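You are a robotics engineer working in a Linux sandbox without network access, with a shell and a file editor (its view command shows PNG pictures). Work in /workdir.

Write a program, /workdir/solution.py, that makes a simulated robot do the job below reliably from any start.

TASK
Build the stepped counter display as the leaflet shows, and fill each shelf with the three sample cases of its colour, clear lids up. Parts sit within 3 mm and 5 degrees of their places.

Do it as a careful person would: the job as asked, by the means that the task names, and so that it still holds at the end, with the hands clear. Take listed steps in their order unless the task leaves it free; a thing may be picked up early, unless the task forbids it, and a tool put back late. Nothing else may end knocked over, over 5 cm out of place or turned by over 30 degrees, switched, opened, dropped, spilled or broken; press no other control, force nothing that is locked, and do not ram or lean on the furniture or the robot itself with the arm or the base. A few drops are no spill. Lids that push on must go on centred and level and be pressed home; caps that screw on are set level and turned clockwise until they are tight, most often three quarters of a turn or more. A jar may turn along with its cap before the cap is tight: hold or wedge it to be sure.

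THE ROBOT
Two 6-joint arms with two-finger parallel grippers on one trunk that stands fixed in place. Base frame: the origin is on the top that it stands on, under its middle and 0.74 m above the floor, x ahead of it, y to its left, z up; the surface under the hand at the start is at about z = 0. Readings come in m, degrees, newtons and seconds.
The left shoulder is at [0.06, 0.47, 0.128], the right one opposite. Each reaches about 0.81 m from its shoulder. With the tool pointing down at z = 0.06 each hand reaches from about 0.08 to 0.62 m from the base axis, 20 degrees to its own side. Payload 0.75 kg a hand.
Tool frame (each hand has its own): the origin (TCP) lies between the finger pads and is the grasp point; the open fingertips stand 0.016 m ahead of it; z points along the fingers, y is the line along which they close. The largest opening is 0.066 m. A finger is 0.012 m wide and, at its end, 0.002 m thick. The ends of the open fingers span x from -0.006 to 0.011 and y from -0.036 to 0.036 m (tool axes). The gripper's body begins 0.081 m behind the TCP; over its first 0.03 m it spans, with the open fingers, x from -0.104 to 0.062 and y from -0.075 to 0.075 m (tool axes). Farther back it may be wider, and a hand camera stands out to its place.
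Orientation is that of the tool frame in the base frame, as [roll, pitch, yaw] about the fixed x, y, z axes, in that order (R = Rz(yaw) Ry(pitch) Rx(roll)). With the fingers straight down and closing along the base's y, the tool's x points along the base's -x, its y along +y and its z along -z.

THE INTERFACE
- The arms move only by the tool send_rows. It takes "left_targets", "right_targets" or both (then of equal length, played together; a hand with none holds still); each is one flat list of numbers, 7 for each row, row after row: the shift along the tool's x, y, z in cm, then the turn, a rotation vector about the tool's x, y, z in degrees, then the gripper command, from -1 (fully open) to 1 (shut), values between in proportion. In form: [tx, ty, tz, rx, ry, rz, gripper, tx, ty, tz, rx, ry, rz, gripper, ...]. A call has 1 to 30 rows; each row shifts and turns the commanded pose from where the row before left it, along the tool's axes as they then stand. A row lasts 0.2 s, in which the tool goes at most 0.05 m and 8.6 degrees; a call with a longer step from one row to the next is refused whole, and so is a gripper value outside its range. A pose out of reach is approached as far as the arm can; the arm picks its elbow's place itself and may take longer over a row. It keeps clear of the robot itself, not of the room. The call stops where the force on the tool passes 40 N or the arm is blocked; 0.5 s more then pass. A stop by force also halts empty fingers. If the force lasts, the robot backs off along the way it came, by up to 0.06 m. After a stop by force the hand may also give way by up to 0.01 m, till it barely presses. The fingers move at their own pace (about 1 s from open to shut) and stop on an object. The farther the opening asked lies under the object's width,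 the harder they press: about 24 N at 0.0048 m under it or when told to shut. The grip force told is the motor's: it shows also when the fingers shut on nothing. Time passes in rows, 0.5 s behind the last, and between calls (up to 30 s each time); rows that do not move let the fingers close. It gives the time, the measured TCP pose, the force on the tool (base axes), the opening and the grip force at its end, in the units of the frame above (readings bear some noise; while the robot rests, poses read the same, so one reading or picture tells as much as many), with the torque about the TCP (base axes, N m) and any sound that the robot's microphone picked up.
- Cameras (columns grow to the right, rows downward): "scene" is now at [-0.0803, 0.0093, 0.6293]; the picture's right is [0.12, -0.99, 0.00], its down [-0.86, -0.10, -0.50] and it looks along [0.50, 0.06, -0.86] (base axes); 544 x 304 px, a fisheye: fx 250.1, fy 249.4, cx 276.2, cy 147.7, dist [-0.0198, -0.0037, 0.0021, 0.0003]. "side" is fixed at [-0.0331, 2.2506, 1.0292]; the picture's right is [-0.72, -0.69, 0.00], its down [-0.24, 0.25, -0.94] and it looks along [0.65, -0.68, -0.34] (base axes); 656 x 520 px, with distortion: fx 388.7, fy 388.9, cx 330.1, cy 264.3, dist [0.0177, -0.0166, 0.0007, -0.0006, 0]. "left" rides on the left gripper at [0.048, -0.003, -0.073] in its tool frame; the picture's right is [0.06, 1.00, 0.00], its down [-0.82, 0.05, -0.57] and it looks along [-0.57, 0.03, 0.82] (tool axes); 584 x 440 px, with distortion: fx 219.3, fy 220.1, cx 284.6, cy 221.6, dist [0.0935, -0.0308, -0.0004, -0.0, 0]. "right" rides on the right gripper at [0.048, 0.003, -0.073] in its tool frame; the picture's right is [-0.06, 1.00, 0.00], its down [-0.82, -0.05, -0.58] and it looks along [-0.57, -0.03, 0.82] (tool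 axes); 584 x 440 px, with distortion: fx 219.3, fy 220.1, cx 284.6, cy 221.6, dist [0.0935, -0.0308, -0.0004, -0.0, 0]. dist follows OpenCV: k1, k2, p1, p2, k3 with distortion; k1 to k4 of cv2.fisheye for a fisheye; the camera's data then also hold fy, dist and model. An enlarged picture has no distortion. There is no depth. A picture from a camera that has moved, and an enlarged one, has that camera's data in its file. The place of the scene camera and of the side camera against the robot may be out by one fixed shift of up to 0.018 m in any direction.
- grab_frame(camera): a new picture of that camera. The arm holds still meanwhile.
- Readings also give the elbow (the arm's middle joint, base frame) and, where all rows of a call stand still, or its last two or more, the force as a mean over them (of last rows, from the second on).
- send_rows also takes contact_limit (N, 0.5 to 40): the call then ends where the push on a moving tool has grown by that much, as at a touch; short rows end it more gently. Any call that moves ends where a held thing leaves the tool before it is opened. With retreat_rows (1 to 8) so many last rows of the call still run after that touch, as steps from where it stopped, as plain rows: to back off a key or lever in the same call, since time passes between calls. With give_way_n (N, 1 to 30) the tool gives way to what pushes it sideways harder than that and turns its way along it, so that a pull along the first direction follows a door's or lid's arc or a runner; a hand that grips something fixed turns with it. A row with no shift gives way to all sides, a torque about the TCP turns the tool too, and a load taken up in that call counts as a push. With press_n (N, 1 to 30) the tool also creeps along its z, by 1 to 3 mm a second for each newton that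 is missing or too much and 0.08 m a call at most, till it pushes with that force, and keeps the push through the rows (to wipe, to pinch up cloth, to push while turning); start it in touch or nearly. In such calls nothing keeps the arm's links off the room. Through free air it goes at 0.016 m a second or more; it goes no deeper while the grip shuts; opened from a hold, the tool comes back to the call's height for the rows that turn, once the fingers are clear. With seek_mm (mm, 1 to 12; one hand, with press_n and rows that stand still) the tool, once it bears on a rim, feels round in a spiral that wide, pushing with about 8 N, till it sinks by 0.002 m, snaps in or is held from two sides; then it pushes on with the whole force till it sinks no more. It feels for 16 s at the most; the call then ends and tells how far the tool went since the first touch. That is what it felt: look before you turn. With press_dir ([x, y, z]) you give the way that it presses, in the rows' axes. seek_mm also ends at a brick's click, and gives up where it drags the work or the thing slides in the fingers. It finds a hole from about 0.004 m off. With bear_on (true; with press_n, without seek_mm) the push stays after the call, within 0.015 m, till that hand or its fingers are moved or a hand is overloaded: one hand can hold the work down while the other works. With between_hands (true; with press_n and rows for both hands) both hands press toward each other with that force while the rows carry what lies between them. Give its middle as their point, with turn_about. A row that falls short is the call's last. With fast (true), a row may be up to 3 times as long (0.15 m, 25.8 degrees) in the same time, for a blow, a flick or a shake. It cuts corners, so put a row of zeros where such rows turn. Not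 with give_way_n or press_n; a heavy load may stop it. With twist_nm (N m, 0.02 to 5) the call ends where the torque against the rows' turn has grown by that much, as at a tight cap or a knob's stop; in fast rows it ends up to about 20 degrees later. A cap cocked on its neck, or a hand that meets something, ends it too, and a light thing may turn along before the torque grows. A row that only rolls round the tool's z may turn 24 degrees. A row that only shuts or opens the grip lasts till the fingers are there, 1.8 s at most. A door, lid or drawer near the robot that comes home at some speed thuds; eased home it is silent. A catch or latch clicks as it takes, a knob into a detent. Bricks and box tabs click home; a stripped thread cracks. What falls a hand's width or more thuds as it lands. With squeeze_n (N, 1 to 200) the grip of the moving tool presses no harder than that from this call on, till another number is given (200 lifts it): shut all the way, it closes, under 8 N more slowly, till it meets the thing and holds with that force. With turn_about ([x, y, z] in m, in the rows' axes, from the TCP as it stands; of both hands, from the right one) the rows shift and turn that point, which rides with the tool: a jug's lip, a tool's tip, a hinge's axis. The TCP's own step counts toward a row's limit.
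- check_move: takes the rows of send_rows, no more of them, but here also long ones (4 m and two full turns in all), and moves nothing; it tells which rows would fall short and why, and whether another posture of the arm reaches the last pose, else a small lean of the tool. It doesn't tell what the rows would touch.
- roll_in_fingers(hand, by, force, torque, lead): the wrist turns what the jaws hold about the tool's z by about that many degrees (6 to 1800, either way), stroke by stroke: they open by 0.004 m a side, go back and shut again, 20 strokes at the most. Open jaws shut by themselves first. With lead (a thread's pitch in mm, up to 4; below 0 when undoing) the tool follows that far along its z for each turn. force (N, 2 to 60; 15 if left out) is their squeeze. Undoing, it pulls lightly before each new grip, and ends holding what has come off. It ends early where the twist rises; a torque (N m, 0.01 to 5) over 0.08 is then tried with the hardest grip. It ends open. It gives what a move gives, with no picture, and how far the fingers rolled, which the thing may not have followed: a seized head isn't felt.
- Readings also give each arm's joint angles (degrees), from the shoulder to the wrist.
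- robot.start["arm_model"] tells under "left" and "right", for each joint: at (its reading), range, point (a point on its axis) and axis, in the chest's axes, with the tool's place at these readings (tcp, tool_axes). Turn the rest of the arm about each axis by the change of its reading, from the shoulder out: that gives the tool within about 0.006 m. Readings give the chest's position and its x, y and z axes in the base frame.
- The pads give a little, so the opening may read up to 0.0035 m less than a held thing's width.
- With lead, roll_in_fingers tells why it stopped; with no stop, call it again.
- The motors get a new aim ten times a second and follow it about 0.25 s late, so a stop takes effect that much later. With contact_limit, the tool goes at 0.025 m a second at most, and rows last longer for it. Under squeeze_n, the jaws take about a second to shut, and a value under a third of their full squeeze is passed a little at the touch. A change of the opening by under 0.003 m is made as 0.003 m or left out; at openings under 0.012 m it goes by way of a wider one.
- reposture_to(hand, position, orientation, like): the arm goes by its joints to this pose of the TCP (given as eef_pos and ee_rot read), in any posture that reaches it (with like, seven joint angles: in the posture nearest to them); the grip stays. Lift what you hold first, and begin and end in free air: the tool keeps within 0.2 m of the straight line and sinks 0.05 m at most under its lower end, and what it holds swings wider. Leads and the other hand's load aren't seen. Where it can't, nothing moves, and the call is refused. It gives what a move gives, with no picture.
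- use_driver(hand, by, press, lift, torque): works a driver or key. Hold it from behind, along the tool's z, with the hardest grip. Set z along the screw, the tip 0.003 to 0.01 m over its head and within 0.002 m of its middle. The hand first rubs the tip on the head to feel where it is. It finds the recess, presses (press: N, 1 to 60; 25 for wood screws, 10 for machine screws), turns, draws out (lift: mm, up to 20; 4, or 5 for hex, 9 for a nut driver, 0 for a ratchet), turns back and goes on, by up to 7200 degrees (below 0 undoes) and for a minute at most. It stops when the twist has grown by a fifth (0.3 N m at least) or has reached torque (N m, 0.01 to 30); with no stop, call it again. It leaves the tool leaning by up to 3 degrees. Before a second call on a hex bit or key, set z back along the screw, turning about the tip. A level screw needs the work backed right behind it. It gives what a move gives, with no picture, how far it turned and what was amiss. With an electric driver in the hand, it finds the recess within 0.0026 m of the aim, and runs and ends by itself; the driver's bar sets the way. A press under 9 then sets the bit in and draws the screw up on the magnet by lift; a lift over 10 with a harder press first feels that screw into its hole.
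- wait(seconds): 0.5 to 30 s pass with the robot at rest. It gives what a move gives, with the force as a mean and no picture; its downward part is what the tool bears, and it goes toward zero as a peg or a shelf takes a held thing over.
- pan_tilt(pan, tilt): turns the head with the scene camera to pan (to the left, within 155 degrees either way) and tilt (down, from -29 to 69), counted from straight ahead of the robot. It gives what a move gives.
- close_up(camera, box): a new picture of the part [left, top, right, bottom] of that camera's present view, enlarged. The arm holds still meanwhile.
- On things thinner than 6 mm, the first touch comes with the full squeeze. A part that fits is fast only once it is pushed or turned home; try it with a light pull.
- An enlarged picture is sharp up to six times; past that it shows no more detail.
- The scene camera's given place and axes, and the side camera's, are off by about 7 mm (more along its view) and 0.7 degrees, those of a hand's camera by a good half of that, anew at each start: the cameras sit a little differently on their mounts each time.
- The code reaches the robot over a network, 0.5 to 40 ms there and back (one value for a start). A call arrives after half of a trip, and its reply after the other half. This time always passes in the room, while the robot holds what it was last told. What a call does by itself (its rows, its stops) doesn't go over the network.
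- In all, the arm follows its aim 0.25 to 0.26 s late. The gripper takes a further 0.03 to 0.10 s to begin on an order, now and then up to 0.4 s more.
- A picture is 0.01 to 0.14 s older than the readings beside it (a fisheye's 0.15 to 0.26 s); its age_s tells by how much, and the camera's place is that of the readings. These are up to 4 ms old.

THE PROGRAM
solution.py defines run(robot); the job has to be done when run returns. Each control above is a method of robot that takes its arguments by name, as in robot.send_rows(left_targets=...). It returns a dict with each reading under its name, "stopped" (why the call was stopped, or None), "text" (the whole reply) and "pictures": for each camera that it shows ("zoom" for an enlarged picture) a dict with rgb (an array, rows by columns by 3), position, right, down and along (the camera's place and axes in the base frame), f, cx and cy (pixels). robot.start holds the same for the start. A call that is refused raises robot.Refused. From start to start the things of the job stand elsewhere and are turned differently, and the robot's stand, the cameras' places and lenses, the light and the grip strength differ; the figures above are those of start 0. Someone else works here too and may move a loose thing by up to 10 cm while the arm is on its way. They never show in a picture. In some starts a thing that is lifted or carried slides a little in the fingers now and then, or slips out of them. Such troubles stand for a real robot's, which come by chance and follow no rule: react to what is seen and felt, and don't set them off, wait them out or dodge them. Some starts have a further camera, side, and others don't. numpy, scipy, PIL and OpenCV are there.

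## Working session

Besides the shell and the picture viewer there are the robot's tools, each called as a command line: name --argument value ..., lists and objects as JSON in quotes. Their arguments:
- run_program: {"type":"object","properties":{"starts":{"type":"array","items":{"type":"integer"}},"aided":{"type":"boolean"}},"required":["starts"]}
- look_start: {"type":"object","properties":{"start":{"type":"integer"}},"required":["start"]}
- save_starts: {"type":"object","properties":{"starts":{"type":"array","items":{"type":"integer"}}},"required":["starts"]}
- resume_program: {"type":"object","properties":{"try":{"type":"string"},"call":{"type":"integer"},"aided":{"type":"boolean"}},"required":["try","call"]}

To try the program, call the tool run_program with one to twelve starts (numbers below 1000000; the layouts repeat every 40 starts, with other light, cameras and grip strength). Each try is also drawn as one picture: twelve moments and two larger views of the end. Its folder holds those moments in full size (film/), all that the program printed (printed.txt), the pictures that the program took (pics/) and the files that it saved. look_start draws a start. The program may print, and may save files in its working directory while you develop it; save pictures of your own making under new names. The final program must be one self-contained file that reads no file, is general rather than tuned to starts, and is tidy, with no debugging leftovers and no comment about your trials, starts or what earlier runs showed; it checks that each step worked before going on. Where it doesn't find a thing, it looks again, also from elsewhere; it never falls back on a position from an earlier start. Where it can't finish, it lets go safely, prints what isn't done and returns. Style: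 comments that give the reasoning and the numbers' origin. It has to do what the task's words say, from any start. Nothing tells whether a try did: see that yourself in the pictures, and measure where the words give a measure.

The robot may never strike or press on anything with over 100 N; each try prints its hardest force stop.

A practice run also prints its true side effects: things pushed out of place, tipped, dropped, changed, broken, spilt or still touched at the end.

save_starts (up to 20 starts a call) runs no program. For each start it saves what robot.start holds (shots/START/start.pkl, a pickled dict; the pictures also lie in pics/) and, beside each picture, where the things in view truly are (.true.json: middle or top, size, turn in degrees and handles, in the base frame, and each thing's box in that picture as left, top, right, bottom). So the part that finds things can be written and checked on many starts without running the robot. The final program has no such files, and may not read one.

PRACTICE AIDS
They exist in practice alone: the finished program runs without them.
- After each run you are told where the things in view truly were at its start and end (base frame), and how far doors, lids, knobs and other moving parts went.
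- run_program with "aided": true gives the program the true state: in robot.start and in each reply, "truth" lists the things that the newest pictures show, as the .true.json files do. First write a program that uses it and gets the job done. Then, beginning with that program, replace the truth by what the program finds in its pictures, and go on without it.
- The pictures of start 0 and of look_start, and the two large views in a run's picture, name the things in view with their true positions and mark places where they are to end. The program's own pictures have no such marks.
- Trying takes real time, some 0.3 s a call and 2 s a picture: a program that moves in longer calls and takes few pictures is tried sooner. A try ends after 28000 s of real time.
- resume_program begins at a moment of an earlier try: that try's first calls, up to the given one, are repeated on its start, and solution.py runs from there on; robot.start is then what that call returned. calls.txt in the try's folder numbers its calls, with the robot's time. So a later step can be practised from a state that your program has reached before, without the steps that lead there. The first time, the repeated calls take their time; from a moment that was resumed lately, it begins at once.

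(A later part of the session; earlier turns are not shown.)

View /workdir/runs/002_start1/pics/000_scene.png

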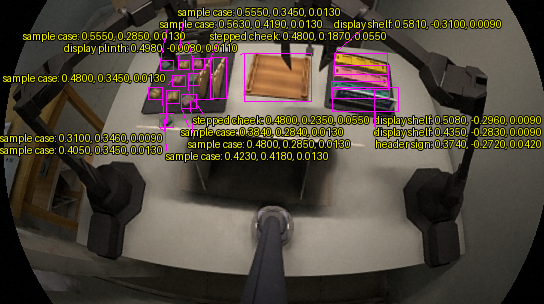

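```bash
cd /workdir; mkdir -p dev/v; cat > dev/sheet.py <<'E'
import pickle, numpy as np, cv2, json
ims=[]
for i in range(20):
    s=pickle.load(open(f'shots/{i}/start.pkl','rb'))
    im=s['pictures']['scene']['rgb'][20:170,120:440].copy()
    im=cv2.resize(im,None,fx=1.5,fy=1.5,interpolation=cv2.INTER_CUBIC)
    cv2.putText(im,str(i),(5,20),0,0.7,(255,255,0),2)
    ims.append(im)
    print(i,list(s['pictures']),s['left_eef_pos'],s['right_eef_pos'],s['head pan, tilt'], s['pictures']['left']['f'], s['pictures']['left']['dist'],s['pictures']['scene']['rgb'].shape,s['pictures']['left']['rgb'].shape)
S=np.vstack([np.hstack(ims[4*r:4*r+4]) for r in range(5)])
cv2.imwrite('dev/v/sheet.png',S[:,:,::-1])
for i in range(20):
    T={}
    for c in ['scene','left','right','side']:
        try: d=json.load(open(f'shots/{i}/pics/000_{c}.true.json'))
        except: continue
        for t in d['things']: T[(t['name'],tuple(t['centre']))]=t
    print('==',i)
    for k in sorted(T):
        t=T[k]
        if i<6 or t['name']!='sample case': print('  ',t['name'],t['centre'],t['size'],t['yaw'],t['tilt'],t['foot_top_z'])
E
python3 dev/sheet.py
```

```text
0 ['scene', 'right', 'left', 'side'] [0.2991, 0.1885, 0.2896] [0.3473, -0.0635, 0.2314] [6.7, 59.7] 219.3 [ 0.0935 -0.0308 -0.0004 -0.      0.    ] (304, 544, 3) (440, 584, 3)
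1 ['scene', 'right', 'left', 'side'] [0.3576, 0.2153, 0.2124] [0.3451, -0.0712, 0.2104] [1.3, 63.4] 219.3 [ 0.0935 -0.0308 -0.0004 -0.      0.    ] (304, 544, 3) (440, 584, 3)
2 ['scene', 'right', 'left', 'side'] [0.3712, 0.1901, 0.212] [0.3128, -0.1633, 0.2687] [-24.4, 47.4] 219.3 [ 0.0935 -0.0308 -0.0004 -0.      0.    ] (304, 544, 3) (440, 584, 3)
3 ['scene', 'right', 'left', 'side'] [0.3637, 0.2041, 0.211] [0.27, -0.1023, 0.2682] [-12.2, 44.6] 219.3 [ 0.0935 -0.0308 -0.0004 -0.      0.    ] (304, 544, 3) (440, 584, 3)
4 ['scene', 'right', 'left', 'side'] [0.3729, 0.1862, 0.2119] [0.3168, -0.1539, 0.2407] [6.9, 41.7] 219.3 [ 0.0935 -0.0308 -0.0004 -0.      0.    ] (304, 544, 3) (440, 584, 3)
5 ['scene', 'right', 'left', 'side'] [0.3123, 0.1645, 0.2649] [0.3365, -0.1054, 0.211] [-2.5, 58.8] 219.3 [ 0.0935 -0.0308 -0.0004 -0.      0.    ] (304, 544, 3) (440, 584, 3)
6 ['scene', 'right', 'left', 'side'] [0.3148, 0.7274, 0.2029] [0.3375, -0.1031, 0.2113] [-22.8, 59.5] 219.3 [ 0.0935 -0.0308 -0.0004 -0.      0.    ] (304, 544, 3) (440, 584, 3)
7 ['scene', 'right', 'left', 'side'] [0.2992, 0.7448, 0.2584] [0.2791, -0.0729, 0.2549] [-8.3, 36.4] 219.3 [ 0.0935 -0.0308 -0.0004 -0.      0.    ] (304, 544, 3) (440, 584, 3)
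8 ['scene', 'right', 'left', 'side'] [0.3158, 0.1577, 0.2589] [0.3459, -0.0683, 0.2103] [4.4, 44.1] 219.3 [ 0.0935 -0.0308 -0.0004 -0.      0.    ] (304, 544, 3) (440, 584, 3)
9 ['scene', 'right', 'left', 'side'] [0.3263, 0.7158, 0.2036] [0.3346, -0.1107, 0.211] [3.4, 33.6] 219.3 [ 0.0935 -0.0308 -0.0004 -0.      0.    ] (304, 544, 3) (440, 584, 3)
10 ['scene', 'right', 'left', 'side'] [0.3074, 0.1747, 0.2837] [0.3406, -0.0915, 0.2094] [8.7, 24.4] 219.3 [ 0.0935 -0.0308 -0.0004 -0.      0.    ] (304, 544, 3) (440, 584, 3)
11 ['scene', 'right', 'left', 'side'] [0.2993, 0.7425, 0.2021] [0.3341, -0.1127, 0.2107] [-9.2, 36.2] 219.3 [ 0.0935 -0.0308 -0.0004 -0.      0.    ] (304, 544, 3) (440, 584, 3)
12 ['scene', 'right', 'left', 'side'] [0.3122, 0.1656, 0.2678] [0.3267, -0.1319, 0.2114] [-19.2, 51.4] 219.3 [ 0.0935 -0.0308 -0.0004 -0.      0.    ] (304, 544, 3) (440, 584, 3)
13 ['scene', 'right', 'left', 'side'] [0.3309, 0.2554, 0.2525] [0.346, -0.0704, 0.2098] [18.6, 59.6] 219.3 [ 0.0935 -0.0308 -0.0004 -0.      0.    ] (304, 544, 3) (440, 584, 3)
14 ['scene', 'right', 'left', 'side'] [0.322, 0.1435, 0.263] [0.2794, -0.0733, 0.2565] [-11.5, 33.0] 219.3 [ 0.0935 -0.0308 -0.0004 -0.      0.    ] (304, 544, 3) (440, 584, 3)
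15 ['scene', 'right', 'left', 'side'] [0.3773, 0.1766, 0.2107] [0.3269, -0.1311, 0.2108] [-3.5, 39.4] 219.3 [ 0.0935 -0.0308 -0.0004 -0.      0.    ] (304, 544, 3) (440, 584, 3)
16 ['scene', 'right', 'left', 'side'] [0.314, 0.7303, 0.2474] [0.3172, -0.1534, 0.2611] [-1.4, 37.4] 219.3 [ 0.0935 -0.0308 -0.0004 -0.      0.    ] (304, 544, 3) (440, 584, 3)
17 ['scene', 'right', 'left', 'side'] [0.3125, 0.1645, 0.2618] [0.3331, -0.1155, 0.2115] [-15.5, 30.8] 219.3 [ 0.0935 -0.0308 -0.0004 -0.      0.    ] (304, 544, 3) (440, 584, 3)
18 ['scene', 'right', 'left', 'side'] [0.3791, 0.1732, 0.2109] [0.3355, -0.1094, 0.211] [-7.0, 36.8] 219.3 [ 0.0935 -0.0308 -0.0004 -0.      0.    ] (304, 544, 3) (440, 584, 3)
19 ['scene', 'right', 'left', 'side'] [0.306, 0.7361, 0.2004] [0.32, -0.1472, 0.2109] [3.7, 26.5] 219.3 [ 0.0935 -0.0308 -0.0004 -0.      0.    ] (304, 544, 3) (440, 584, 3)
== 0
   display plinth [0.52, 0.017, 0.011] [0.206, 0.192, 0.021] 100.0 0 [0.0, 0.021]
   display shelf [0.49, -0.282, 0.009] [0.2, 0.048, 0.01] 102.0 0 [0.004, 0.014]
   display shelf [0.562, -0.266, 0.009] [0.2, 0.048, 0.01] 102.0 0 [0.004, 0.014]
   display shelf [0.635, -0.251, 0.009] [0.2, 0.048, 0.01] 102.0 0 [0.004, 0.014]
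   header sign [0.429, -0.294, 0.042] [0.2, 0.004, 0.075] 102.0 0 [0.004, 0.079]
   sample case [0.364, 0.391, 0.009] [0.035, 0.035, 0.018] 147.0 0 [0.0, 0.018]
   sample case [0.427, 0.28, 0.013] [0.035, 0.035, 0.018] -6.0 0 [0.004, 0.022]
   sample case [0.469, 0.39, 0.013] [0.035, 0.035, 0.018] 44.0 0 [0.004, 0.022]
   sample case [0.53, 0.285, 0.013] [0.035, 0.035, 0.018] 98.0 0 [0.004, 0.022]
   sample case [0.53, 0.345, 0.013] [0.035, 0.035, 0.018] 83.0 0 [0.004, 0.022]
   sample case [0.552, 0.422, 0.013] [0.035, 0.035, 0.018] 163.0 0 [0.004, 0.022]
   sample case [0.605, 0.285, 0.013] [0.035, 0.035, 0.018] 83.0 0 [0.004, 0.022]
   sample case [0.605, 0.345, 0.013] [0.035, 0.035, 0.018] 88.0 0 [0.004, 0.022]
   sample case [0.605, 0.405, 0.013] [0.035, 0.035, 0.018] 93.0 0 [0.004, 0.022]
   stepped cheek [0.53, 0.187, 0.055] [0.006, 0.172, 0.102] 90.0 0 [0.004, 0.106]
   stepped cheek [0.53, 0.235, 0.055] [0.006, 0.172, 0.102] 90.0 0 [0.004, 0.106]
== 1
   display plinth [0.498, -0.008, 0.011] [0.206, 0.192, 0.021] 84.0 0 [0.0, 0.021]
   display shelf [0.435, -0.283, 0.009] [0.2, 0.048, 0.01] 80.0 0 [0.004, 0.014]
   display shelf [0.508, -0.296, 0.009] [0.2, 0.048, 0.01] 80.0 0 [0.004, 0.014]
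   display shelf [0.581, -0.31, 0.009] [0.2, 0.048, 0.01] 80.0 0 [0.004, 0.014]
   header sign [0.374, -0.272, 0.042] [0.2, 0.004, 0.075] 80.0 0 [0.004, 0.079]
   sample case [0.31, 0.346, 0.009] [0.035, 0.035, 0.018] 131.0 0 [0.0, 0.018]
   sample case [0.384, 0.284, 0.013] [0.035, 0.035, 0.018] -45.0 0 [0.004, 0.022]
   sample case [0.405, 0.345, 0.013] [0.035, 0.035, 0.018] 98.0 0 [0.004, 0.022]
   sample case [0.423, 0.418, 0.013] [0.035, 0.035, 0.018] -31.0 0 [0.004, 0.022]
   sample case [0.48, 0.285, 0.013] [0.035, 0.035, 0.018] 98.0 0 [0.004, 0.022]
   sample case [0.48, 0.345, 0.013] [0.035, 0.035, 0.018] 83.0 0 [0.004, 0.022]
   sample case [0.555, 0.285, 0.013] [0.035, 0.035, 0.018] 83.0 0 [0.004, 0.022]
   sample case [0.555, 0.345, 0.013] [0.035, 0.035, 0.018] 88.0 0 [0.004, 0.022]
   sample case [0.563, 0.419, 0.013] [0.035, 0.035, 0.018] -130.0 0 [0.004, 0.022]
   stepped cheek [0.48, 0.187, 0.055] [0.006, 0.172, 0.102] 90.0 0 [0.004, 0.106]
   stepped cheek [0.48, 0.235, 0.055] [0.006, 0.172, 0.102] 90.0 0 [0.004, 0.106]
== 2
   display plinth [0.552, -0.061, 0.011] [0.206, 0.192, 0.021] -161.0 0 [0.0, 0.021]
   display shelf [0.493, -0.356, 0.009] [0.2, 0.048, 0.01] 97.0 0 [0.004, 0.014]
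   display shelf [0.567, -0.347, 0.009] [0.2, 0.048, 0.01] 97.0 0 [0.004, 0.014]
   display shelf [0.64, -0.338, 0.009] [0.2, 0.048, 0.01] 97.0 0 [0.004, 0.014]
   header sign [0.432, -0.364, 0.042] [0.2, 0.004, 0.075] 97.0 0 [0.004, 0.079]
   sample case [0.362, 0.331, 0.009] [0.035, 0.035, 0.018] -20.0 0 [0.0, 0.018]
   sample case [0.455, 0.235, 0.013] [0.035, 0.035, 0.018] 93.0 0 [0.004, 0.022]
   sample case [0.455, 0.295, 0.013] [0.035, 0.035, 0.018] 98.0 0 [0.004, 0.022]
   sample case [0.455, 0.355, 0.013] [0.035, 0.035, 0.018] 83.0 0 [0.004, 0.022]
   sample case [0.53, 0.295, 0.013] [0.035, 0.035, 0.018] 83.0 0 [0.004, 0.022]
   sample case [0.53, 0.355, 0.013] [0.035, 0.035, 0.018] 88.0 0 [0.004, 0.022]
   sample case [0.535, 0.234, 0.013] [0.035, 0.035, 0.018] 42.0 0 [0.004, 0.022]
   sample case [0.605, 0.355, 0.013] [0.035, 0.035, 0.018] 93.0 0 [0.004, 0.022]
   sample case [0.619, 0.223, 0.013] [0.035, 0.035, 0.018] -93.0 0 [0.004, 0.022]
   stepped cheek [0.53, 0.137, 0.055] [0.006, 0.172, 0.102] 90.0 0 [0.004, 0.106]
   stepped cheek [0.53, 0.185, 0.055] [0.006, 0.172, 0.102] 90.0 0 [0.004, 0.106]
== 3
   display plinth [0.513, -0.043, 0.011] [0.206, 0.192, 0.021] 87.0 0 [0.0, 0.021]
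   display shelf [0.473, -0.353, 0.009] [0.2, 0.048, 0.01] 98.0 0 [0.004, 0.014]
   display shelf [0.546, -0.344, 0.009] [0.2, 0.048, 0.01] 98.0 0 [0.004, 0.014]
   display shelf [0.619, -0.334, 0.009] [0.2, 0.048, 0.01] 98.0 0 [0.004, 0.014]
   header sign [0.411, -0.362, 0.042] [0.2, 0.004, 0.075] 98.0 0 [0.004, 0.079]
   sample case [0.361, 0.233, 0.009] [0.035, 0.035, 0.018] 82.0 0 [0.0, 0.018]
   sample case [0.455, 0.235, 0.013] [0.035, 0.035, 0.018] 93.0 0 [0.004, 0.022]
   sample case [0.455, 0.295, 0.013] [0.035, 0.035, 0.018] 98.0 0 [0.004, 0.022]
   sample case [0.455, 0.355, 0.013] [0.035, 0.035, 0.018] 83.0 0 [0.004, 0.022]
   sample case [0.521, 0.317, 0.013] [0.035, 0.035, 0.018] -127.0 0 [0.004, 0.022]
   sample case [0.53, 0.235, 0.013] [0.035, 0.035, 0.018] 98.0 0 [0.004, 0.022]
   sample case [0.586, 0.345, 0.013] [0.035, 0.035, 0.018] 88.0 0 [0.004, 0.022]
   sample case [0.605, 0.235, 0.013] [0.035, 0.035, 0.018] 83.0 0 [0.004, 0.022]
   sample case [0.605, 0.295, 0.013] [0.035, 0.035, 0.018] 88.0 0 [0.004, 0.022]
   stepped cheek [0.53, 0.137, 0.055] [0.006, 0.172, 0.102] 90.0 0 [0.004, 0.106]
   stepped cheek [0.53, 0.185, 0.055] [0.006, 0.172, 0.102] 90.0 0 [0.004, 0.106]
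== 4
   display plinth [0.559, -0.041, 0.011] [0.206, 0.192, 0.021] -7.0 0 [0.0, 0.021]
   display shelf [0.481, -0.313, 0.009] [0.2, 0.048, 0.01] 74.0 0 [0.004, 0.014]
   display shelf [0.552, -0.333, 0.009] [0.2, 0.048, 0.01] 74.0 0 [0.004, 0.014]
   display shelf [0.623, -0.354, 0.009] [0.2, 0.048, 0.01] 74.0 0 [0.004, 0.014]
   header sign [0.421, -0.296, 0.042] [0.2, 0.004, 0.075] 74.0 0 [0.004, 0.079]
   sample case [0.363, 0.252, 0.009] [0.035, 0.035, 0.018] -86.0 0 [0.0, 0.018]
   sample case [0.363, 0.314, 0.009] [0.035, 0.035, 0.018] -1.0 0 [0.0, 0.018]
   sample case [0.43, 0.294, 0.013] [0.035, 0.035, 0.018] 101.0 0 [0.004, 0.022]
   sample case [0.438, 0.373, 0.013] [0.035, 0.035, 0.018] -7.0 0 [0.004, 0.022]
   sample case [0.53, 0.295, 0.013] [0.035, 0.035, 0.018] 83.0 0 [0.004, 0.022]
   sample case [0.536, 0.225, 0.013] [0.035, 0.035, 0.018] 154.0 0 [0.004, 0.022]
   sample case [0.605, 0.235, 0.013] [0.035, 0.035, 0.018] 83.0 0 [0.004, 0.022]
   sample case [0.605, 0.295, 0.013] [0.035, 0.035, 0.018] 88.0 0 [0.004, 0.022]
   sample case [0.605, 0.355, 0.013] [0.035, 0.035, 0.018] 93.0 0 [0.004, 0.022]
   stepped cheek [0.53, 0.137, 0.055] [0.006, 0.172, 0.102] 90.0 0 [0.004, 0.106]
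   stepped cheek [0.53, 0.185, 0.055] [0.006, 0.172, 0.102] 90.0 0 [0.004, 0.106]
== 5
   display plinth [0.618, 0.015, 0.011] [0.206, 0.192, 0.021] -83.0 0 [0.0, 0.021]
   display shelf [0.452, -0.261, 0.009] [0.2, 0.048, 0.01] 90.0 0 [0.004, 0.014]
   display shelf [0.526, -0.262, 0.009] [0.2, 0.048, 0.01] 90.0 0 [0.004, 0.014]
   display shelf [0.6, -0.262, 0.009] [0.2, 0.048, 0.01] 90.0 0 [0.004, 0.014]
   header sign [0.39, -0.261, 0.042] [0.2, 0.004, 0.075] 90.0 0 [0.004, 0.079]
   sample case [0.36, 0.394, 0.009] [0.035, 0.035, 0.018] -61.0 0 [0.0, 0.018]
   sample case [0.367, 0.315, 0.009] [0.035, 0.035, 0.018] 11.0 0 [0.0, 0.018]
   sample case [0.455, 0.285, 0.013] [0.035, 0.035, 0.018] 93.0 0 [0.004, 0.022]
   sample case [0.455, 0.345, 0.013] [0.035, 0.035, 0.018] 98.0 0 [0.004, 0.022]
   sample case [0.455, 0.405, 0.013] [0.035, 0.035, 0.018] 83.0 0 [0.004, 0.022]
   sample case [0.51, 0.327, 0.013] [0.035, 0.035, 0.018] -99.0 0 [0.004, 0.022]
   sample case [0.515, 0.385, 0.013] [0.035, 0.035, 0.018] 165.0 0 [0.004, 0.022]
   sample case [0.586, 0.349, 0.013] [0.035, 0.035, 0.018] 159.0 0 [0.004, 0.022]
   sample case [0.605, 0.405, 0.013] [0.035, 0.035, 0.018] 93.0 0 [0.004, 0.022]
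   stepped cheek [0.53, 0.187, 0.055] [0.006, 0.172, 0.102] 90.0 0 [0.004, 0.106]
   stepped cheek [0.53, 0.235, 0.055] [0.006, 0.172, 0.102] 90.0 0 [0.004, 0.106]
== 6
   display plinth [0.523, -0.034, 0.011] [0.206, 0.192, 0.021] -90.0 0 [0.0, 0.021]
   display shelf [0.502, -0.338, 0.009] [0.2, 0.048, 0.01] 93.0 0 [0.004, 0.014]
   display shelf [0.576, -0.333, 0.009] [0.2, 0.048, 0.01] 93.0 0 [0.004, 0.014]
   display shelf [0.65, -0.329, 0.009] [0.2, 0.048, 0.01] 93.0 0 [0.004, 0.014]
   header sign [0.441, -0.341, 0.042] [0.2, 0.004, 0.075] 93.0 0 [0.004, 0.079]
   stepped cheek [0.539, 0.135, 0.055] [0.006, 0.172, 0.102] 89.0 0 [0.004, 0.106]
   stepped cheek [0.54, 0.183, 0.055] [0.006, 0.172, 0.102] 89.0 0 [0.004, 0.106]
== 7
   display plinth [0.573, -0.025, 0.011] [0.206, 0.192, 0.021] 9.0 0 [0.0, 0.021]
   display shelf [0.504, -0.307, 0.009] [0.2, 0.048, 0.01] 98.0 0 [0.004, 0.014]
   display shelf [0.578, -0.296, 0.009] [0.2, 0.048, 0.01] 98.0 0 [0.004, 0.014]
   display shelf [0.651, -0.285, 0.009] [0.2, 0.048, 0.01] 98.0 0 [0.004, 0.014]
   header sign [0.443, -0.316, 0.042] [0.2, 0.004, 0.075] 98.0 0 [0.004, 0.079]
   stepped cheek [0.53, 0.187, 0.055] [0.006, 0.172, 0.102] 90.0 0 [0.004, 0.106]
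   stepped cheek [0.53, 0.235, 0.055] [0.006, 0.172, 0.102] 90.0 0 [0.004, 0.106]
== 8
   display plinth [0.604, 0.009, 0.011] [0.206, 0.192, 0.021] -74.0 0 [0.0, 0.021]
   display shelf [0.46, -0.29, 0.009] [0.2, 0.048, 0.01] 98.0 0 [0.004, 0.014]
   display shelf [0.534, -0.279, 0.009] [0.2, 0.048, 0.01] 98.0 0 [0.004, 0.014]
   display shelf [0.607, -0.268, 0.009] [0.2, 0.048, 0.01] 98.0 0 [0.004, 0.014]
   header sign [0.399, -0.299, 0.042] [0.2, 0.004, 0.075] 98.0 0 [0.004, 0.079]
   stepped cheek [0.53, 0.187, 0.055] [0.006, 0.172, 0.102] 90.0 0 [0.004, 0.106]
   stepped cheek [0.53, 0.235, 0.055] [0.006, 0.172, 0.102] 90.0 0 [0.004, 0.106]
== 9
   display plinth [0.502, -0.047, 0.011] [0.206, 0.192, 0.021] 108.0 0 [0.0, 0.021]
   display shelf [0.467, -0.375, 0.009] [0.2, 0.048, 0.01] 97.0 0 [0.004, 0.014]
   display shelf [0.54, -0.365, 0.009] [0.2, 0.048, 0.01] 97.0 0 [0.004, 0.014]
   display shelf [0.614, -0.356, 0.009] [0.2, 0.048, 0.01] 97.0 0 [0.004, 0.014]
   header sign [0.406, -0.383, 0.042] [0.2, 0.004, 0.075] 97.0 0 [0.004, 0.079]
   stepped cheek [0.532, 0.149, 0.055] [0.006, 0.172, 0.102] 90.0 0 [0.004, 0.106]
   stepped cheek [0.532, 0.197, 0.055] [0.006, 0.172, 0.102] 90.0 0 [0.004, 0.106]
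== 10
   display plinth [0.522, 0.014, 0.011] [0.206, 0.192, 0.021] 94.0 0 [0.0, 0.021]
   display shelf [0.475, -0.268, 0.009] [0.2, 0.048, 0.01] 77.0 0 [0.004, 0.014]
   display shelf [0.547, -0.284, 0.009] [0.2, 0.048, 0.01] 77.0 0 [0.004, 0.014]
   display shelf [0.62, -0.3, 0.009] [0.2, 0.048, 0.01] 77.0 0 [0.004, 0.014]
   header sign [0.415, -0.255, 0.042] [0.2, 0.004, 0.075] 77.0 0 [0.004, 0.079]
   stepped cheek [0.53, 0.187, 0.055] [0.006, 0.172, 0.102] 90.0 0 [0.004, 0.106]
   stepped cheek [0.53, 0.235, 0.055] [0.006, 0.172, 0.102] 90.0 0 [0.004, 0.106]
== 11
   display plinth [0.502, -0.019, 0.011] [0.206, 0.192, 0.021] 81.0 0 [0.0, 0.021]
   display shelf [0.478, -0.328, 0.009] [0.2, 0.048, 0.01] 100.0 0 [0.004, 0.014]
   display shelf [0.551, -0.315, 0.009] [0.2, 0.048, 0.01] 100.0 0 [0.004, 0.014]
   display shelf [0.623, -0.302, 0.009] [0.2, 0.048, 0.01] 100.0 0 [0.004, 0.014]
   header sign [0.417, -0.339, 0.042] [0.2, 0.004, 0.075] 100.0 0 [0.004, 0.079]
   stepped cheek [0.53, 0.187, 0.055] [0.006, 0.172, 0.102] 90.0 0 [0.004, 0.106]
   stepped cheek [0.53, 0.235, 0.055] [0.006, 0.172, 0.102] 90.0 0 [0.004, 0.106]
== 12
   display plinth [0.554, -0.078, 0.011] [0.206, 0.192, 0.021] -110.0 0 [0.0, 0.021]
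   display shelf [0.473, -0.371, 0.009] [0.2, 0.048, 0.01] 95.0 0 [0.004, 0.014]
   display shelf [0.547, -0.365, 0.009] [0.2, 0.048, 0.01] 95.0 0 [0.004, 0.014]
   display shelf [0.621, -0.359, 0.009] [0.2, 0.048, 0.01] 95.0 0 [0.004, 0.014]
   header sign [0.412, -0.376, 0.042] [0.2, 0.004, 0.075] 95.0 0 [0.004, 0.079]
   stepped cheek [0.53, 0.137, 0.055] [0.006, 0.172, 0.102] 90.0 0 [0.004, 0.106]
   stepped cheek [0.53, 0.185, 0.055] [0.006, 0.172, 0.102] 90.0 0 [0.004, 0.106]
== 13
   display plinth [0.52, 0.037, 0.011] [0.206, 0.192, 0.021] 82.0 0 [0.0, 0.021]
   display shelf [0.467, -0.254, 0.009] [0.2, 0.048, 0.01] 98.0 0 [0.004, 0.014]
   display shelf [0.54, -0.243, 0.009] [0.2, 0.048, 0.01] 98.0 0 [0.004, 0.014]
   display shelf [0.613, -0.232, 0.009] [0.2, 0.048, 0.01] 98.0 0 [0.004, 0.014]
   header sign [0.405, -0.263, 0.042] [0.2, 0.004, 0.075] 98.0 0 [0.004, 0.079]
   stepped cheek [0.521, 0.204, 0.055] [0.006, 0.172, 0.102] 90.0 0 [0.004, 0.106]
   stepped cheek [0.521, 0.252, 0.055] [0.006, 0.172, 0.102] 90.0 0 [0.004, 0.106]
== 14
   display plinth [0.577, -0.034, 0.011] [0.206, 0.192, 0.021] -91.0 0 [0.0, 0.021]
   display shelf [0.487, -0.347, 0.009] [0.2, 0.048, 0.01] 96.0 0 [0.004, 0.014]
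   display shelf [0.56, -0.34, 0.009] [0.2, 0.048, 0.01] 96.0 0 [0.004, 0.014]
   display shelf [0.634, -0.332, 0.009] [0.2, 0.048, 0.01] 96.0 0 [0.004, 0.014]
   header sign [0.425, -0.354, 0.042] [0.2, 0.004, 0.075] 96.0 0 [0.004, 0.079]
   stepped cheek [0.53, 0.137, 0.055] [0.006, 0.172, 0.102] 90.0 0 [0.004, 0.106]
   stepped cheek [0.53, 0.185, 0.055] [0.006, 0.172, 0.102] 90.0 0 [0.004, 0.106]
== 15
   display plinth [0.513, -0.042, 0.011] [0.206, 0.192, 0.021] 73.0 0 [0.0, 0.021]
   display shelf [0.481, -0.334, 0.009] [0.2, 0.048, 0.01] 84.0 0 [0.004, 0.014]
   display shelf [0.555, -0.342, 0.009] [0.2, 0.048, 0.01] 84.0 0 [0.004, 0.014]
   display shelf [0.629, -0.35, 0.009] [0.2, 0.048, 0.01] 84.0 0 [0.004, 0.014]
   header sign [0.42, -0.327, 0.042] [0.2, 0.004, 0.075] 84.0 0 [0.004, 0.079]
   stepped cheek [0.53, 0.137, 0.055] [0.006, 0.172, 0.102] 90.0 0 [0.004, 0.106]
   stepped cheek [0.53, 0.185, 0.055] [0.006, 0.172, 0.102] 90.0 0 [0.004, 0.106]
== 16
   display plinth [0.563, -0.059, 0.011] [0.206, 0.192, 0.021] 169.0 0 [0.0, 0.021]
   display shelf [0.454, -0.335, 0.009] [0.2, 0.048, 0.01] 78.0 0 [0.004, 0.014]
   display shelf [0.527, -0.35, 0.009] [0.2, 0.048, 0.01] 78.0 0 [0.004, 0.014]
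   display shelf [0.599, -0.365, 0.009] [0.2, 0.048, 0.01] 78.0 0 [0.004, 0.014]
   header sign [0.394, -0.322, 0.042] [0.2, 0.004, 0.075] 78.0 0 [0.004, 0.079]
   stepped cheek [0.53, 0.137, 0.055] [0.006, 0.172, 0.102] 90.0 0 [0.004, 0.106]
   stepped cheek [0.53, 0.185, 0.055] [0.006, 0.172, 0.102] 90.0 0 [0.004, 0.106]
== 17
   display plinth [0.544, -0.079, 0.011] [0.206, 0.192, 0.021] 148.0 0 [0.0, 0.021]
   display shelf [0.479, -0.362, 0.009] [0.2, 0.048, 0.01] 82.0 0 [0.004, 0.014]
   display shelf [0.552, -0.372, 0.009] [0.2, 0.048, 0.01] 82.0 0 [0.004, 0.014]
   display shelf [0.626, -0.382, 0.009] [0.2, 0.048, 0.01] 82.0 0 [0.004, 0.014]
   header sign [0.418, -0.353, 0.042] [0.2, 0.004, 0.075] 82.0 0 [0.004, 0.079]
   stepped cheek [0.53, 0.137, 0.055] [0.006, 0.172, 0.102] 90.0 0 [0.004, 0.106]
   stepped cheek [0.53, 0.185, 0.055] [0.006, 0.172, 0.102] 90.0 0 [0.004, 0.106]
== 18
   display plinth [0.51, -0.041, 0.011] [0.206, 0.192, 0.021] 159.0 0 [0.0, 0.021]
   display shelf [0.498, -0.331, 0.009] [0.2, 0.048, 0.01] 76.0 0 [0.004, 0.014]
   display shelf [0.57, -0.35, 0.009] [0.2, 0.048, 0.01] 76.0 0 [0.004, 0.014]
   display shelf [0.641, -0.368, 0.009] [0.2, 0.048, 0.01] 76.0 0 [0.004, 0.014]
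   header sign [0.438, -0.316, 0.042] [0.2, 0.004, 0.075] 76.0 0 [0.004, 0.079]
   stepped cheek [0.53, 0.137, 0.055] [0.006, 0.172, 0.102] 90.0 0 [0.004, 0.106]
   stepped cheek [0.53, 0.185, 0.055] [0.006, 0.172, 0.102] 90.0 0 [0.004, 0.106]
== 19
   display plinth [0.5, -0.035, 0.011] [0.206, 0.192, 0.021] 90.0 0 [0.0, 0.021]
   display shelf [0.492, -0.281, 0.009] [0.2, 0.048, 0.01] 86.0 0 [0.004, 0.014]
   display shelf [0.566, -0.286, 0.009] [0.2, 0.048, 0.01] 86.0 0 [0.004, 0.014]
   display shelf [0.64, -0.292, 0.009] [0.2, 0.048, 0.01] 86.0 0 [0.004, 0.014]
   header sign [0.431, -0.276, 0.042] [0.2, 0.004, 0.075] 86.0 0 [0.004, 0.079]
   stepped cheek [0.542, 0.177, 0.055] [0.006, 0.172, 0.102] 91.0 0 [0.004, 0.106]
   stepped cheek [0.543, 0.129, 0.055] [0.006, 0.172, 0.102] 91.0 0 [0.004, 0.106]
```

View /workdir/dev/v/sheet.png

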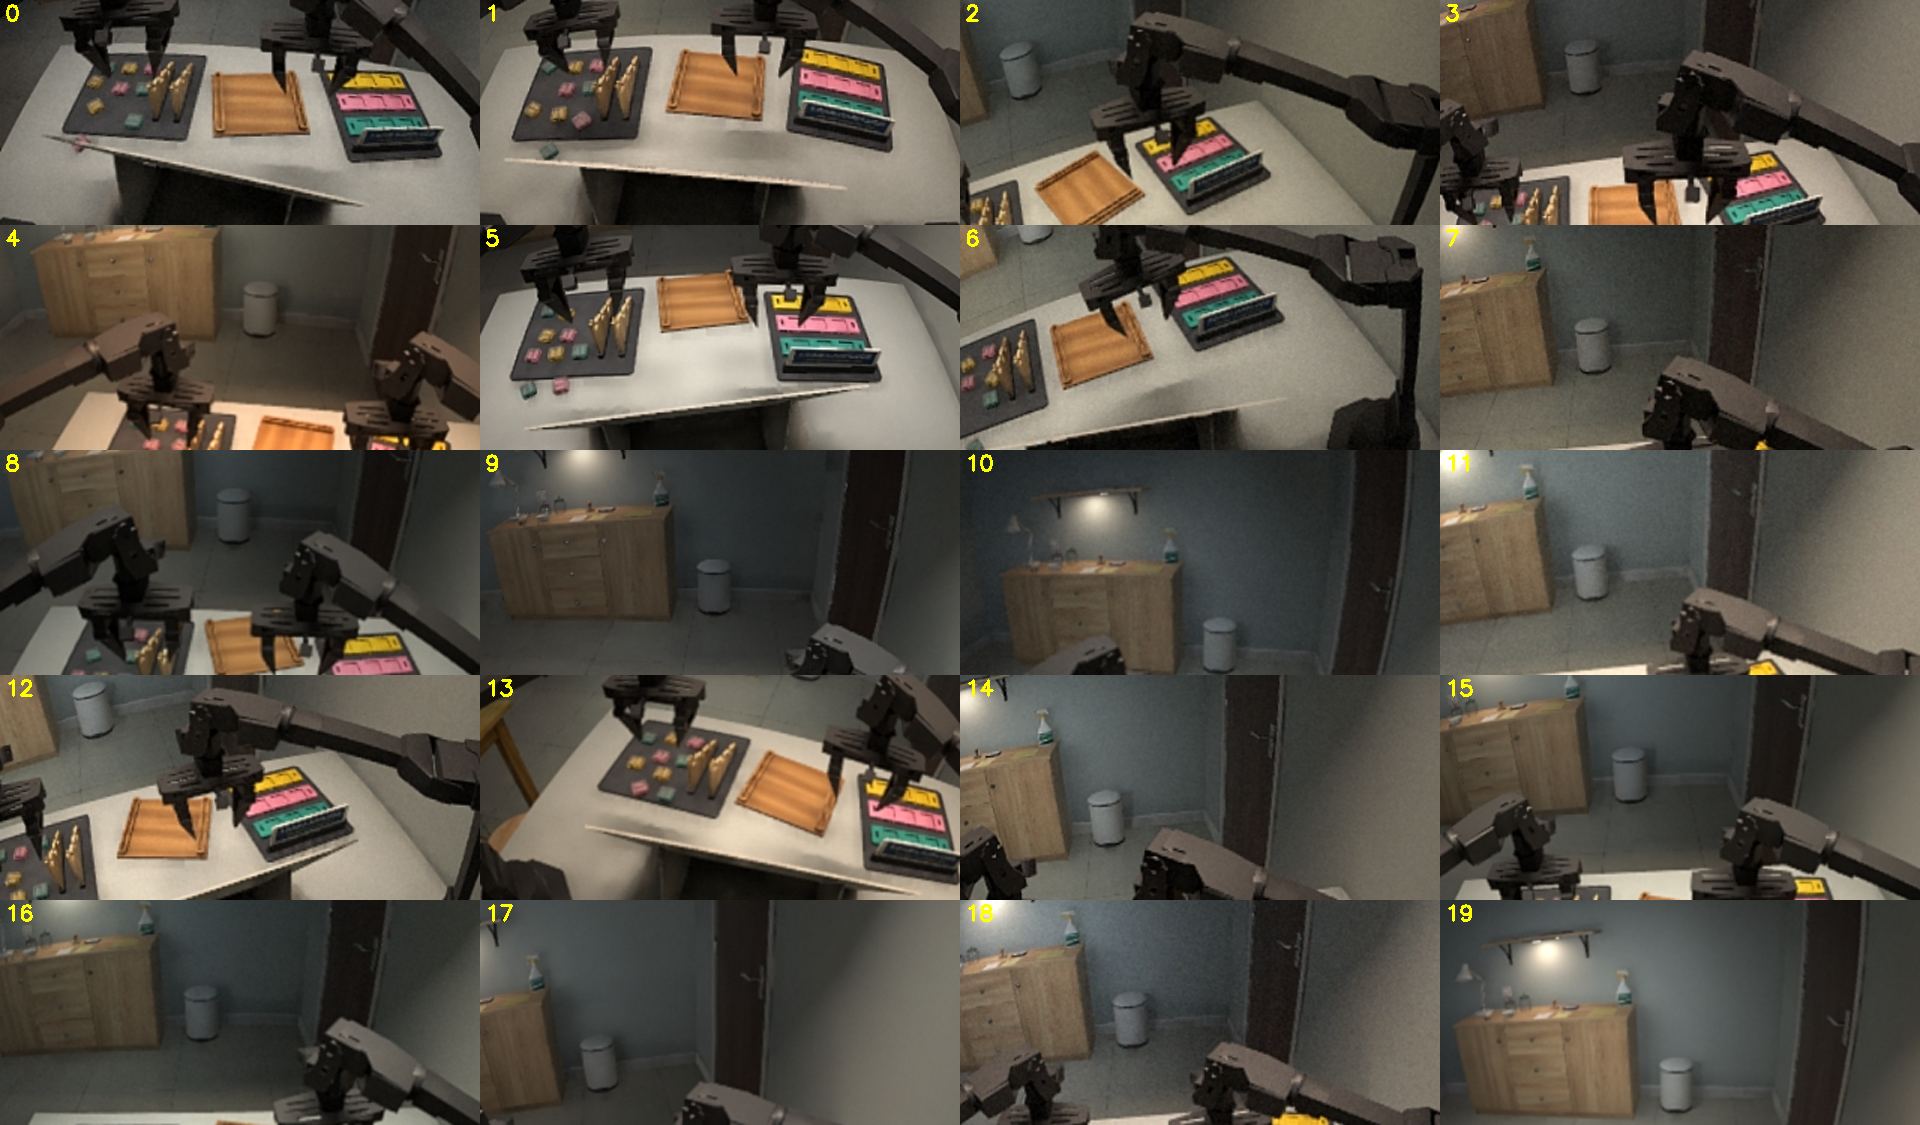

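```bash
cd /workdir; cat > solution.py <<'E'
import numpy as np, os, sys, time
from scipy.spatial.transform import Rotation as Rot
def R_of(e): return Rot.from_euler('xyz',e,degrees=True).as_matrix()
def run(robot):
    print(os.getcwd(), os.listdir('.'), sys.version)
    print([m for m in dir(robot) if not m.startswith('_')])
    st={'r':robot.start}
    def pose(h): return np.array(st['r'][h+'_eef_pos']), R_of(st['r'][h+'_ee_rot'])
    def move(h,p,R,g=-1):
        p0,R0=pose(h)
        rv=Rot.from_matrix(R0.T@R).as_rotvec()
        n=int(max(np.linalg.norm(p-p0)/0.035,np.degrees(np.linalg.norm(rv))/8,1))+1
        rows=[];Rc=R0
        for i in range(n):
            rows+=list(Rc.T@(p-p0)/n*100)+list(np.degrees(rv)/n)+[g]
            Rc=Rc@Rot.from_rotvec(rv/n).as_matrix()
        r=robot.send_rows(**{h+'_targets':[float(x) for x in rows]})
        st['r']=r
        print(h,'want',p,Rot.from_matrix(R).as_euler('xyz',degrees=True).round(1),'got',r[h+'_eef_pos'],r[h+'_ee_rot'],r[h+'_joint angles'],r['stopped'],list(r.get('pictures',{})))
        return r
    D=R_of([180,0,180])
    Rz=lambda a:R_of([0,0,a]); Ry=lambda a:R_of([0,a,0])
    r=move('left',np.array([0.35,0.45,0.28]),D)
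    print(r['text'])
    move('right',np.array([0.45,-0.05,0.28]),Rz(90)@D)
    move('right',np.array([0.48,0.0,0.26]),Rz(179)@D)
    move('right',np.array([0.45,0.0,0.22]),Ry(20)@Rz(179)@D)
    r=robot.grab_frame(camera='right')
    print(r['text'])
    for box in [(100,0,484,290),(150,20,300,133),(290,20,440,133),(150,120,300,233),(290,120,440,233)]:
        r=robot.close_up(camera='right',box=list(box))
        print(r['text'],{k:(v if k!='rgb' else v.shape) for k,v in r['pictures']['zoom'].items()})
E
```

```text
(no output)
```

run_program --starts '[0]'

```text
start 0: the program ran to its end; ended at 5 s after 10 calls; force stops 0; side effects: none; picture: runs/003_start0/film.png
truly, at the start (base frame, m): display plinth middle [0.52, 0.017, 0.011], turned 100.0 degrees; stepped cheek middle [0.53, 0.187, 0.055], turned 90.0 degrees; stepped cheek middle [0.53, 0.235, 0.055], turned 90.0 degrees; display shelf middle [0.562, -0.266, 0.009], turned 102.0 degrees; sample case middle [0.53, 0.345, 0.013], turned 83.0 degrees; sample case middle [0.605, 0.285, 0.013], turned 83.0 degrees; sample case middle [0.364, 0.391, 0.009], turned 147.0 degrees; display shelf middle [0.49, -0.282, 0.009], turned 102.0 degrees; sample case middle [0.605, 0.405, 0.013], turned 93.0 degrees; sample case middle [0.427, 0.28, 0.013], turned -6.0 degrees; sample case middle [0.53, 0.285, 0.013], turned 98.0 degrees; display shelf middle [0.635, -0.251, 0.009], turned 102.0 degrees; sample case middle [0.469, 0.39, 0.013], turned 44.0 degrees; sample case middle [0.552, 0.422, 0.013], turned 163.0 degrees; sample case middle [0.605, 0.345, 0.013], turned 88.0 degrees; header sign middle [0.429, -0.294, 0.042], turned 102.0 degrees
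truly, at the end (base frame, m): display plinth middle [0.52, 0.017, 0.011], turned 100.0 degrees; stepped cheek middle [0.53, 0.187, 0.055], turned 90.0 degrees; stepped cheek middle [0.53, 0.235, 0.055], turned 90.0 degrees; display shelf middle [0.562, -0.266, 0.009], turned 102.0 degrees; sample case middle [0.53, 0.345, 0.013], turned 83.0 degrees; sample case middle [0.605, 0.285, 0.013], turned 83.0 degrees; sample case middle [0.364, 0.391, 0.009], turned 147.0 degrees; display shelf middle [0.49, -0.282, 0.009], turned 102.0 degrees; sample case middle [0.605, 0.405, 0.013], turned 93.0 degrees; sample case middle [0.427, 0.28, 0.013], turned -6.0 degrees; sample case middle [0.53, 0.285, 0.013], turned 98.0 degrees; display shelf middle [0.635, -0.251, 0.009], turned 102.0 degrees; sample case middle [0.469, 0.39, 0.013], turned 44.0 degrees; sample case middle [0.552, 0.422, 0.013], turned 163.0 degrees; sample case middle [0.605, 0.345, 0.013], turned 88.0 degrees; header sign middle [0.429, -0.294, 0.042], turned 102.0 degrees
3.5]
left_elbow: [0.056, 0.4702, 0.4338]
right_eef_pos: [0.3474, -0.0635, 0.2315]
right_ee_rot: [-179.2, -0.6, -179.8]
right_force: [-1.1, -2.7, -1.5]
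right_ft_torque: [0.03, 0.06, 0.03]
right_gripper_width: 0.066
right_finger_force: 0.0
right_joint angles: [54.7, 33.0, 0.0, 40.7, 0.0, 107.3, 54.5]
right_elbow: [0.183, -0.2959, 0.3469]
left joints allow a turn about the tool's z of: [170.0, -170.0]
chest position: [0.0, 0.0001, 0.1281]
chest axes: [[1.0, 0.0, 0.0], [0.0, 1.0, 0.0], [0.0, 0.0, 1.0]]
head pan, tilt: [6.7, 59.7]
right want [ 0.45 -0.05  0.28] [-180.    0.  -90.] got [0.3722, -0.0604, 0.2423] [-179.6, -0.5, -155.9] [52.7, 45.5, 0.0, 15.3, -0.1, 119.9, 28.5] None []
right want [0.48 0.   0.26] [180.   0.  -1.] got [0.3724, -0.0607, 0.2459] [-179.8, -0.2, -154.1] [52.7, 46.0, 0.0, 13.6, -0.1, 120.7, 26.7] None []
right want [0.45 0.   0.22] [179.6  20.   -1.1] got [0.3776, -0.0588, 0.2433] [178.5, 0.2, -142.9] [51.8, 46.7, 0.0, 12.7, 1.6, 120.0, 15.4] None []
taken
1.60 times; it has an f, cx and cy of its own {'position': array([ 0.3389, -0.0871,  0.3165]), 'right': array([-0.5556,  0.831 ,  0.0244]), 'down': array([0.6864, 0.442 , 0.5774]), 'along': array([ 0.4691,  0.3375, -0.8161]), 'f': 351.5, 'cx': 281.3, 'cy': 334.0, 'age_s': 0.11, 'rgb': (443, 584, 3)}
4.04 times; it has an f, cx and cy of its own {'position': array([ 0.3389, -0.0871,  0.3165]), 'right': array([-0.5556,  0.831 ,  0.0244]), 'down': array([0.6864, 0.442 , 0.5774]), 'along': array([ 0.4691,  0.3375, -0.8161]), 'f': 885.1, 'cx': 522.6, 'cy': 777.1, 'age_s': 0.087, 'rgb': (443, 584, 3)}
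4.07 times; it has an f, cx and cy of its own {'position': array([ 0.3389, -0.0871,  0.3165]), 'right': array([-0.5556,  0.831 ,  0.0244]), 'down': array([0.6864, 0.442 , 0.5774]), 'along': array([ 0.4691,  0.3375, -0.8161]), 'f': 893.0, 'cx': -21.0, 'cy': 780.9, 'age_s': 0.117, 'rgb': (443, 584, 3)}
4.00 times; it has an f, cx and cy of its own {'position': array([ 0.3389, -0.0871,  0.3165]), 'right': array([-0.5556,  0.831 ,  0.0244]), 'down': array([0.6864, 0.442 , 0.5774]), 'along': array([ 0.4691,  0.3375, -0.8161]), 'f': 876.3, 'cx': 522.3, 'cy': 397.1, 'age_s': 0.093, 'rgb': (443, 584, 3)}
4.00 times; it has an f, cx and cy of its own {'position': array([ 0.3389, -0.0871,  0.3165]), 'right': array([-0.5556,  0.831 ,  0.0244]), 'down': array([0.6864, 0.442 , 0.5774]), 'along': array([ 0.4691,  0.3375, -0.8161]), 'f': 877.0, 'cx': -18.4, 'cy': 397.4, 'age_s': 0.113, 'rgb': (443, 584, 3)}
```

```bash
cd /workdir; ls -R runs/003_start0 | head -50; head -c 3000 runs/003_start0/printed.txt; cat runs/003_start0/calls.txt | cut -c1-200
```

```text
runs/003_start0:
calls.txt
film
film.png
pics
printed.txt
solution.py

runs/003_start0/film:
00_0s.png
01_0s.png
02_0s.png
03_5s.png
04_5s.png
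05_5s.png
06_5s.png
07_5s.png
08_5s.png
09_5s.png
10_5s.png
11_5s.png

runs/003_start0/pics:
000_left.json
000_left.png
000_right.json
000_right.png
000_scene.json
000_scene.png
000_side.json
000_side.png
006_right.json
006_right.png
007_zoom.json
007_zoom.png
008_zoom.json
008_zoom.png
009_zoom.json
009_zoom.png
010_zoom.json
010_zoom.png
011_zoom.json
011_zoom.png
/workdir/runs/003_start0 ['.link', 'solution.py', 'printed.txt', 'pics'] 3.13.15 (main, Aug  5 2026, 12:25:43) [GCC 15.3.0]
['Refused', 'start']
left want [0.35 0.45 0.28] [180.   0. 180.] got [0.3507, 0.4503, 0.2781] [-179.6, -0.3, 179.9] [3.6, -12.0, 0.0, 93.6, 0.4, 98.8, 3.5] None []
time: 2.2
left_eef_pos: [0.3507, 0.4503, 0.2781]
left_ee_rot: [-179.6, -0.3, 179.9]
left_force: [3.2, 0.1, 3.9]
left_ft_torque: [0.11, 0.24, 0.01]
left_gripper_width: 0.066
left_finger_force: 0.0
left_joint angles: [3.6, -12.0, 0.0, 93.6, 0.4, 98.8, 3.5]
left_elbow: [0.056, 0.4702, 0.4338]
right_eef_pos: [0.3474, -0.0635, 0.2315]
right_ee_rot: [-179.2, -0.6, -179.8]
right_force: [-1.1, -2.7, -1.5]
right_ft_torque: [0.03, 0.06, 0.03]
right_gripper_width: 0.066
right_finger_force: 0.0
right_joint angles: [54.7, 33.0, 0.0, 40.7, 0.0, 107.3, 54.5]
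right_elbow: [0.183, -0.2959, 0.3469]
left joints allow a turn about the tool's z of: [170.0, -170.0]
chest position: [0.0, 0.0001, 0.1281]
chest axes: [[1.0, 0.0, 0.0], [0.0, 1.0, 0.0], [0.0, 0.0, 1.0]]
head pan, tilt: [6.7, 59.7]
right want [ 0.45 -0.05  0.28] [-180.    0.  -90.] got [0.3722, -0.0604, 0.2423] [-179.6, -0.5, -155.9] [52.7, 45.5, 0.0, 15.3, -0.1, 119.9, 28.5] None []
right want [0.48 0.   0.26] [180.   0.  -1.] got [0.3724, -0.0607, 0.2459] [-179.8, -0.2, -154.1] [52.7, 46.0, 0.0, 13.6, -0.1, 120.7, 26.7] None []
right want [0.45 0.   0.22] [179.6  20.   -1.1] got [0.3776, -0.0588, 0.2433] [178.5, 0.2, -142.9] [51.8, 46.7, 0.0, 12.7, 1.6, 120.0, 15.4] None []
taken
1.60 times; it has an f, cx and cy of its own {'position': array([ 0.3389, -0.0871,  0.3165]), 'right': array([-0.5556,  0.831 ,  0.0244]), 'down': array([0.6864, 0.442 , 0.5774]), 'along': array([ 0.4691,  0.3375, -0.8161]), 'f': 351.5, 'cx': 281.3, 'cy': 334.0, 'age_s': 0.11, 'rgb': (443, 584, 3)}
4.04 times; it has an f, cx and cy of its own {'position': array([ 0.3389, -0.0871,  0.3165]), 'right': array([-0.5556,  0.831 ,  0.0244]), 'down': array([0.6864, 0.442 , 0.5774]), 'along': array([ 0.4691,  0.3375, -0.8161]), 'f': 885.1, 'cx': 522.6, 'cy': 777.1, 'age_s': 0.087, 'rgb': (443, 584, 3)}
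4.07 times; it has an f, cx and cy of its own {'position': array([ 0.3389, -0.0871,  0.3165]), 'right': array([-0.5556,  0.831 ,  0.0244]), 'down': array([0.6864, 0.442 , 0.5774]), 'along': array([ 0.4691,  0.3375, -0.8161]), 'f': 893.0, 'cx': -21.0, 'cy': 780.9, 'age_s': 0.117, 'rgb': (443, 584, 3)}
4.00 times; it has an f, cx and cy of its own {'position': array([ 0.3389, -0.0871,  0.3165]), 'right': array([-0.5556,  0.831 ,  0.0244]), 'down': array([0.6864, 0.442 , 0.5774]), 'along': array([ 0.4691,  0.3375, -0.8161]), 'f': 876.3, 'cx': 522.3, 'cy': 397.1, 'age_s': 0.093, 'rgb': (443, 584, 3)}
4.00 times; it has an f, cx and cy of its own {'position': array([ 0.3389, -0.0871,  0.3165]), 'right': array([-0.5556,  0.831 ,  0.0244]), 'down': array([0.6864, 0.442 , 0.5774]), 'along': array([ 0.4691,  0.3375, -0.8161]), 'f': 877.0, 'cx': -18.4, 'cy': 397.4, 1 2.2 s send_rows
2 3.5 s send_rows
3 4.4 s send_rows
4 5.3 s send_rows
5 5.3 s grab_frame
6 5.3 s close_up
7 5.3 s close_up
8 5.4 s close_up
9 5.4 s close_up
10 5.4 s close_up
```

save_starts --starts '[40,41]'

```text
shots/40: start.pkl, pics/000_scene.true.json, pics/000_right.true.json, pics/000_left.true.json, pics/000_side.true.json
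shots/41: start.pkl, pics/000_scene.true.json, pics/000_right.true.json, pics/000_left.true.json, pics/000_side.true.json
```

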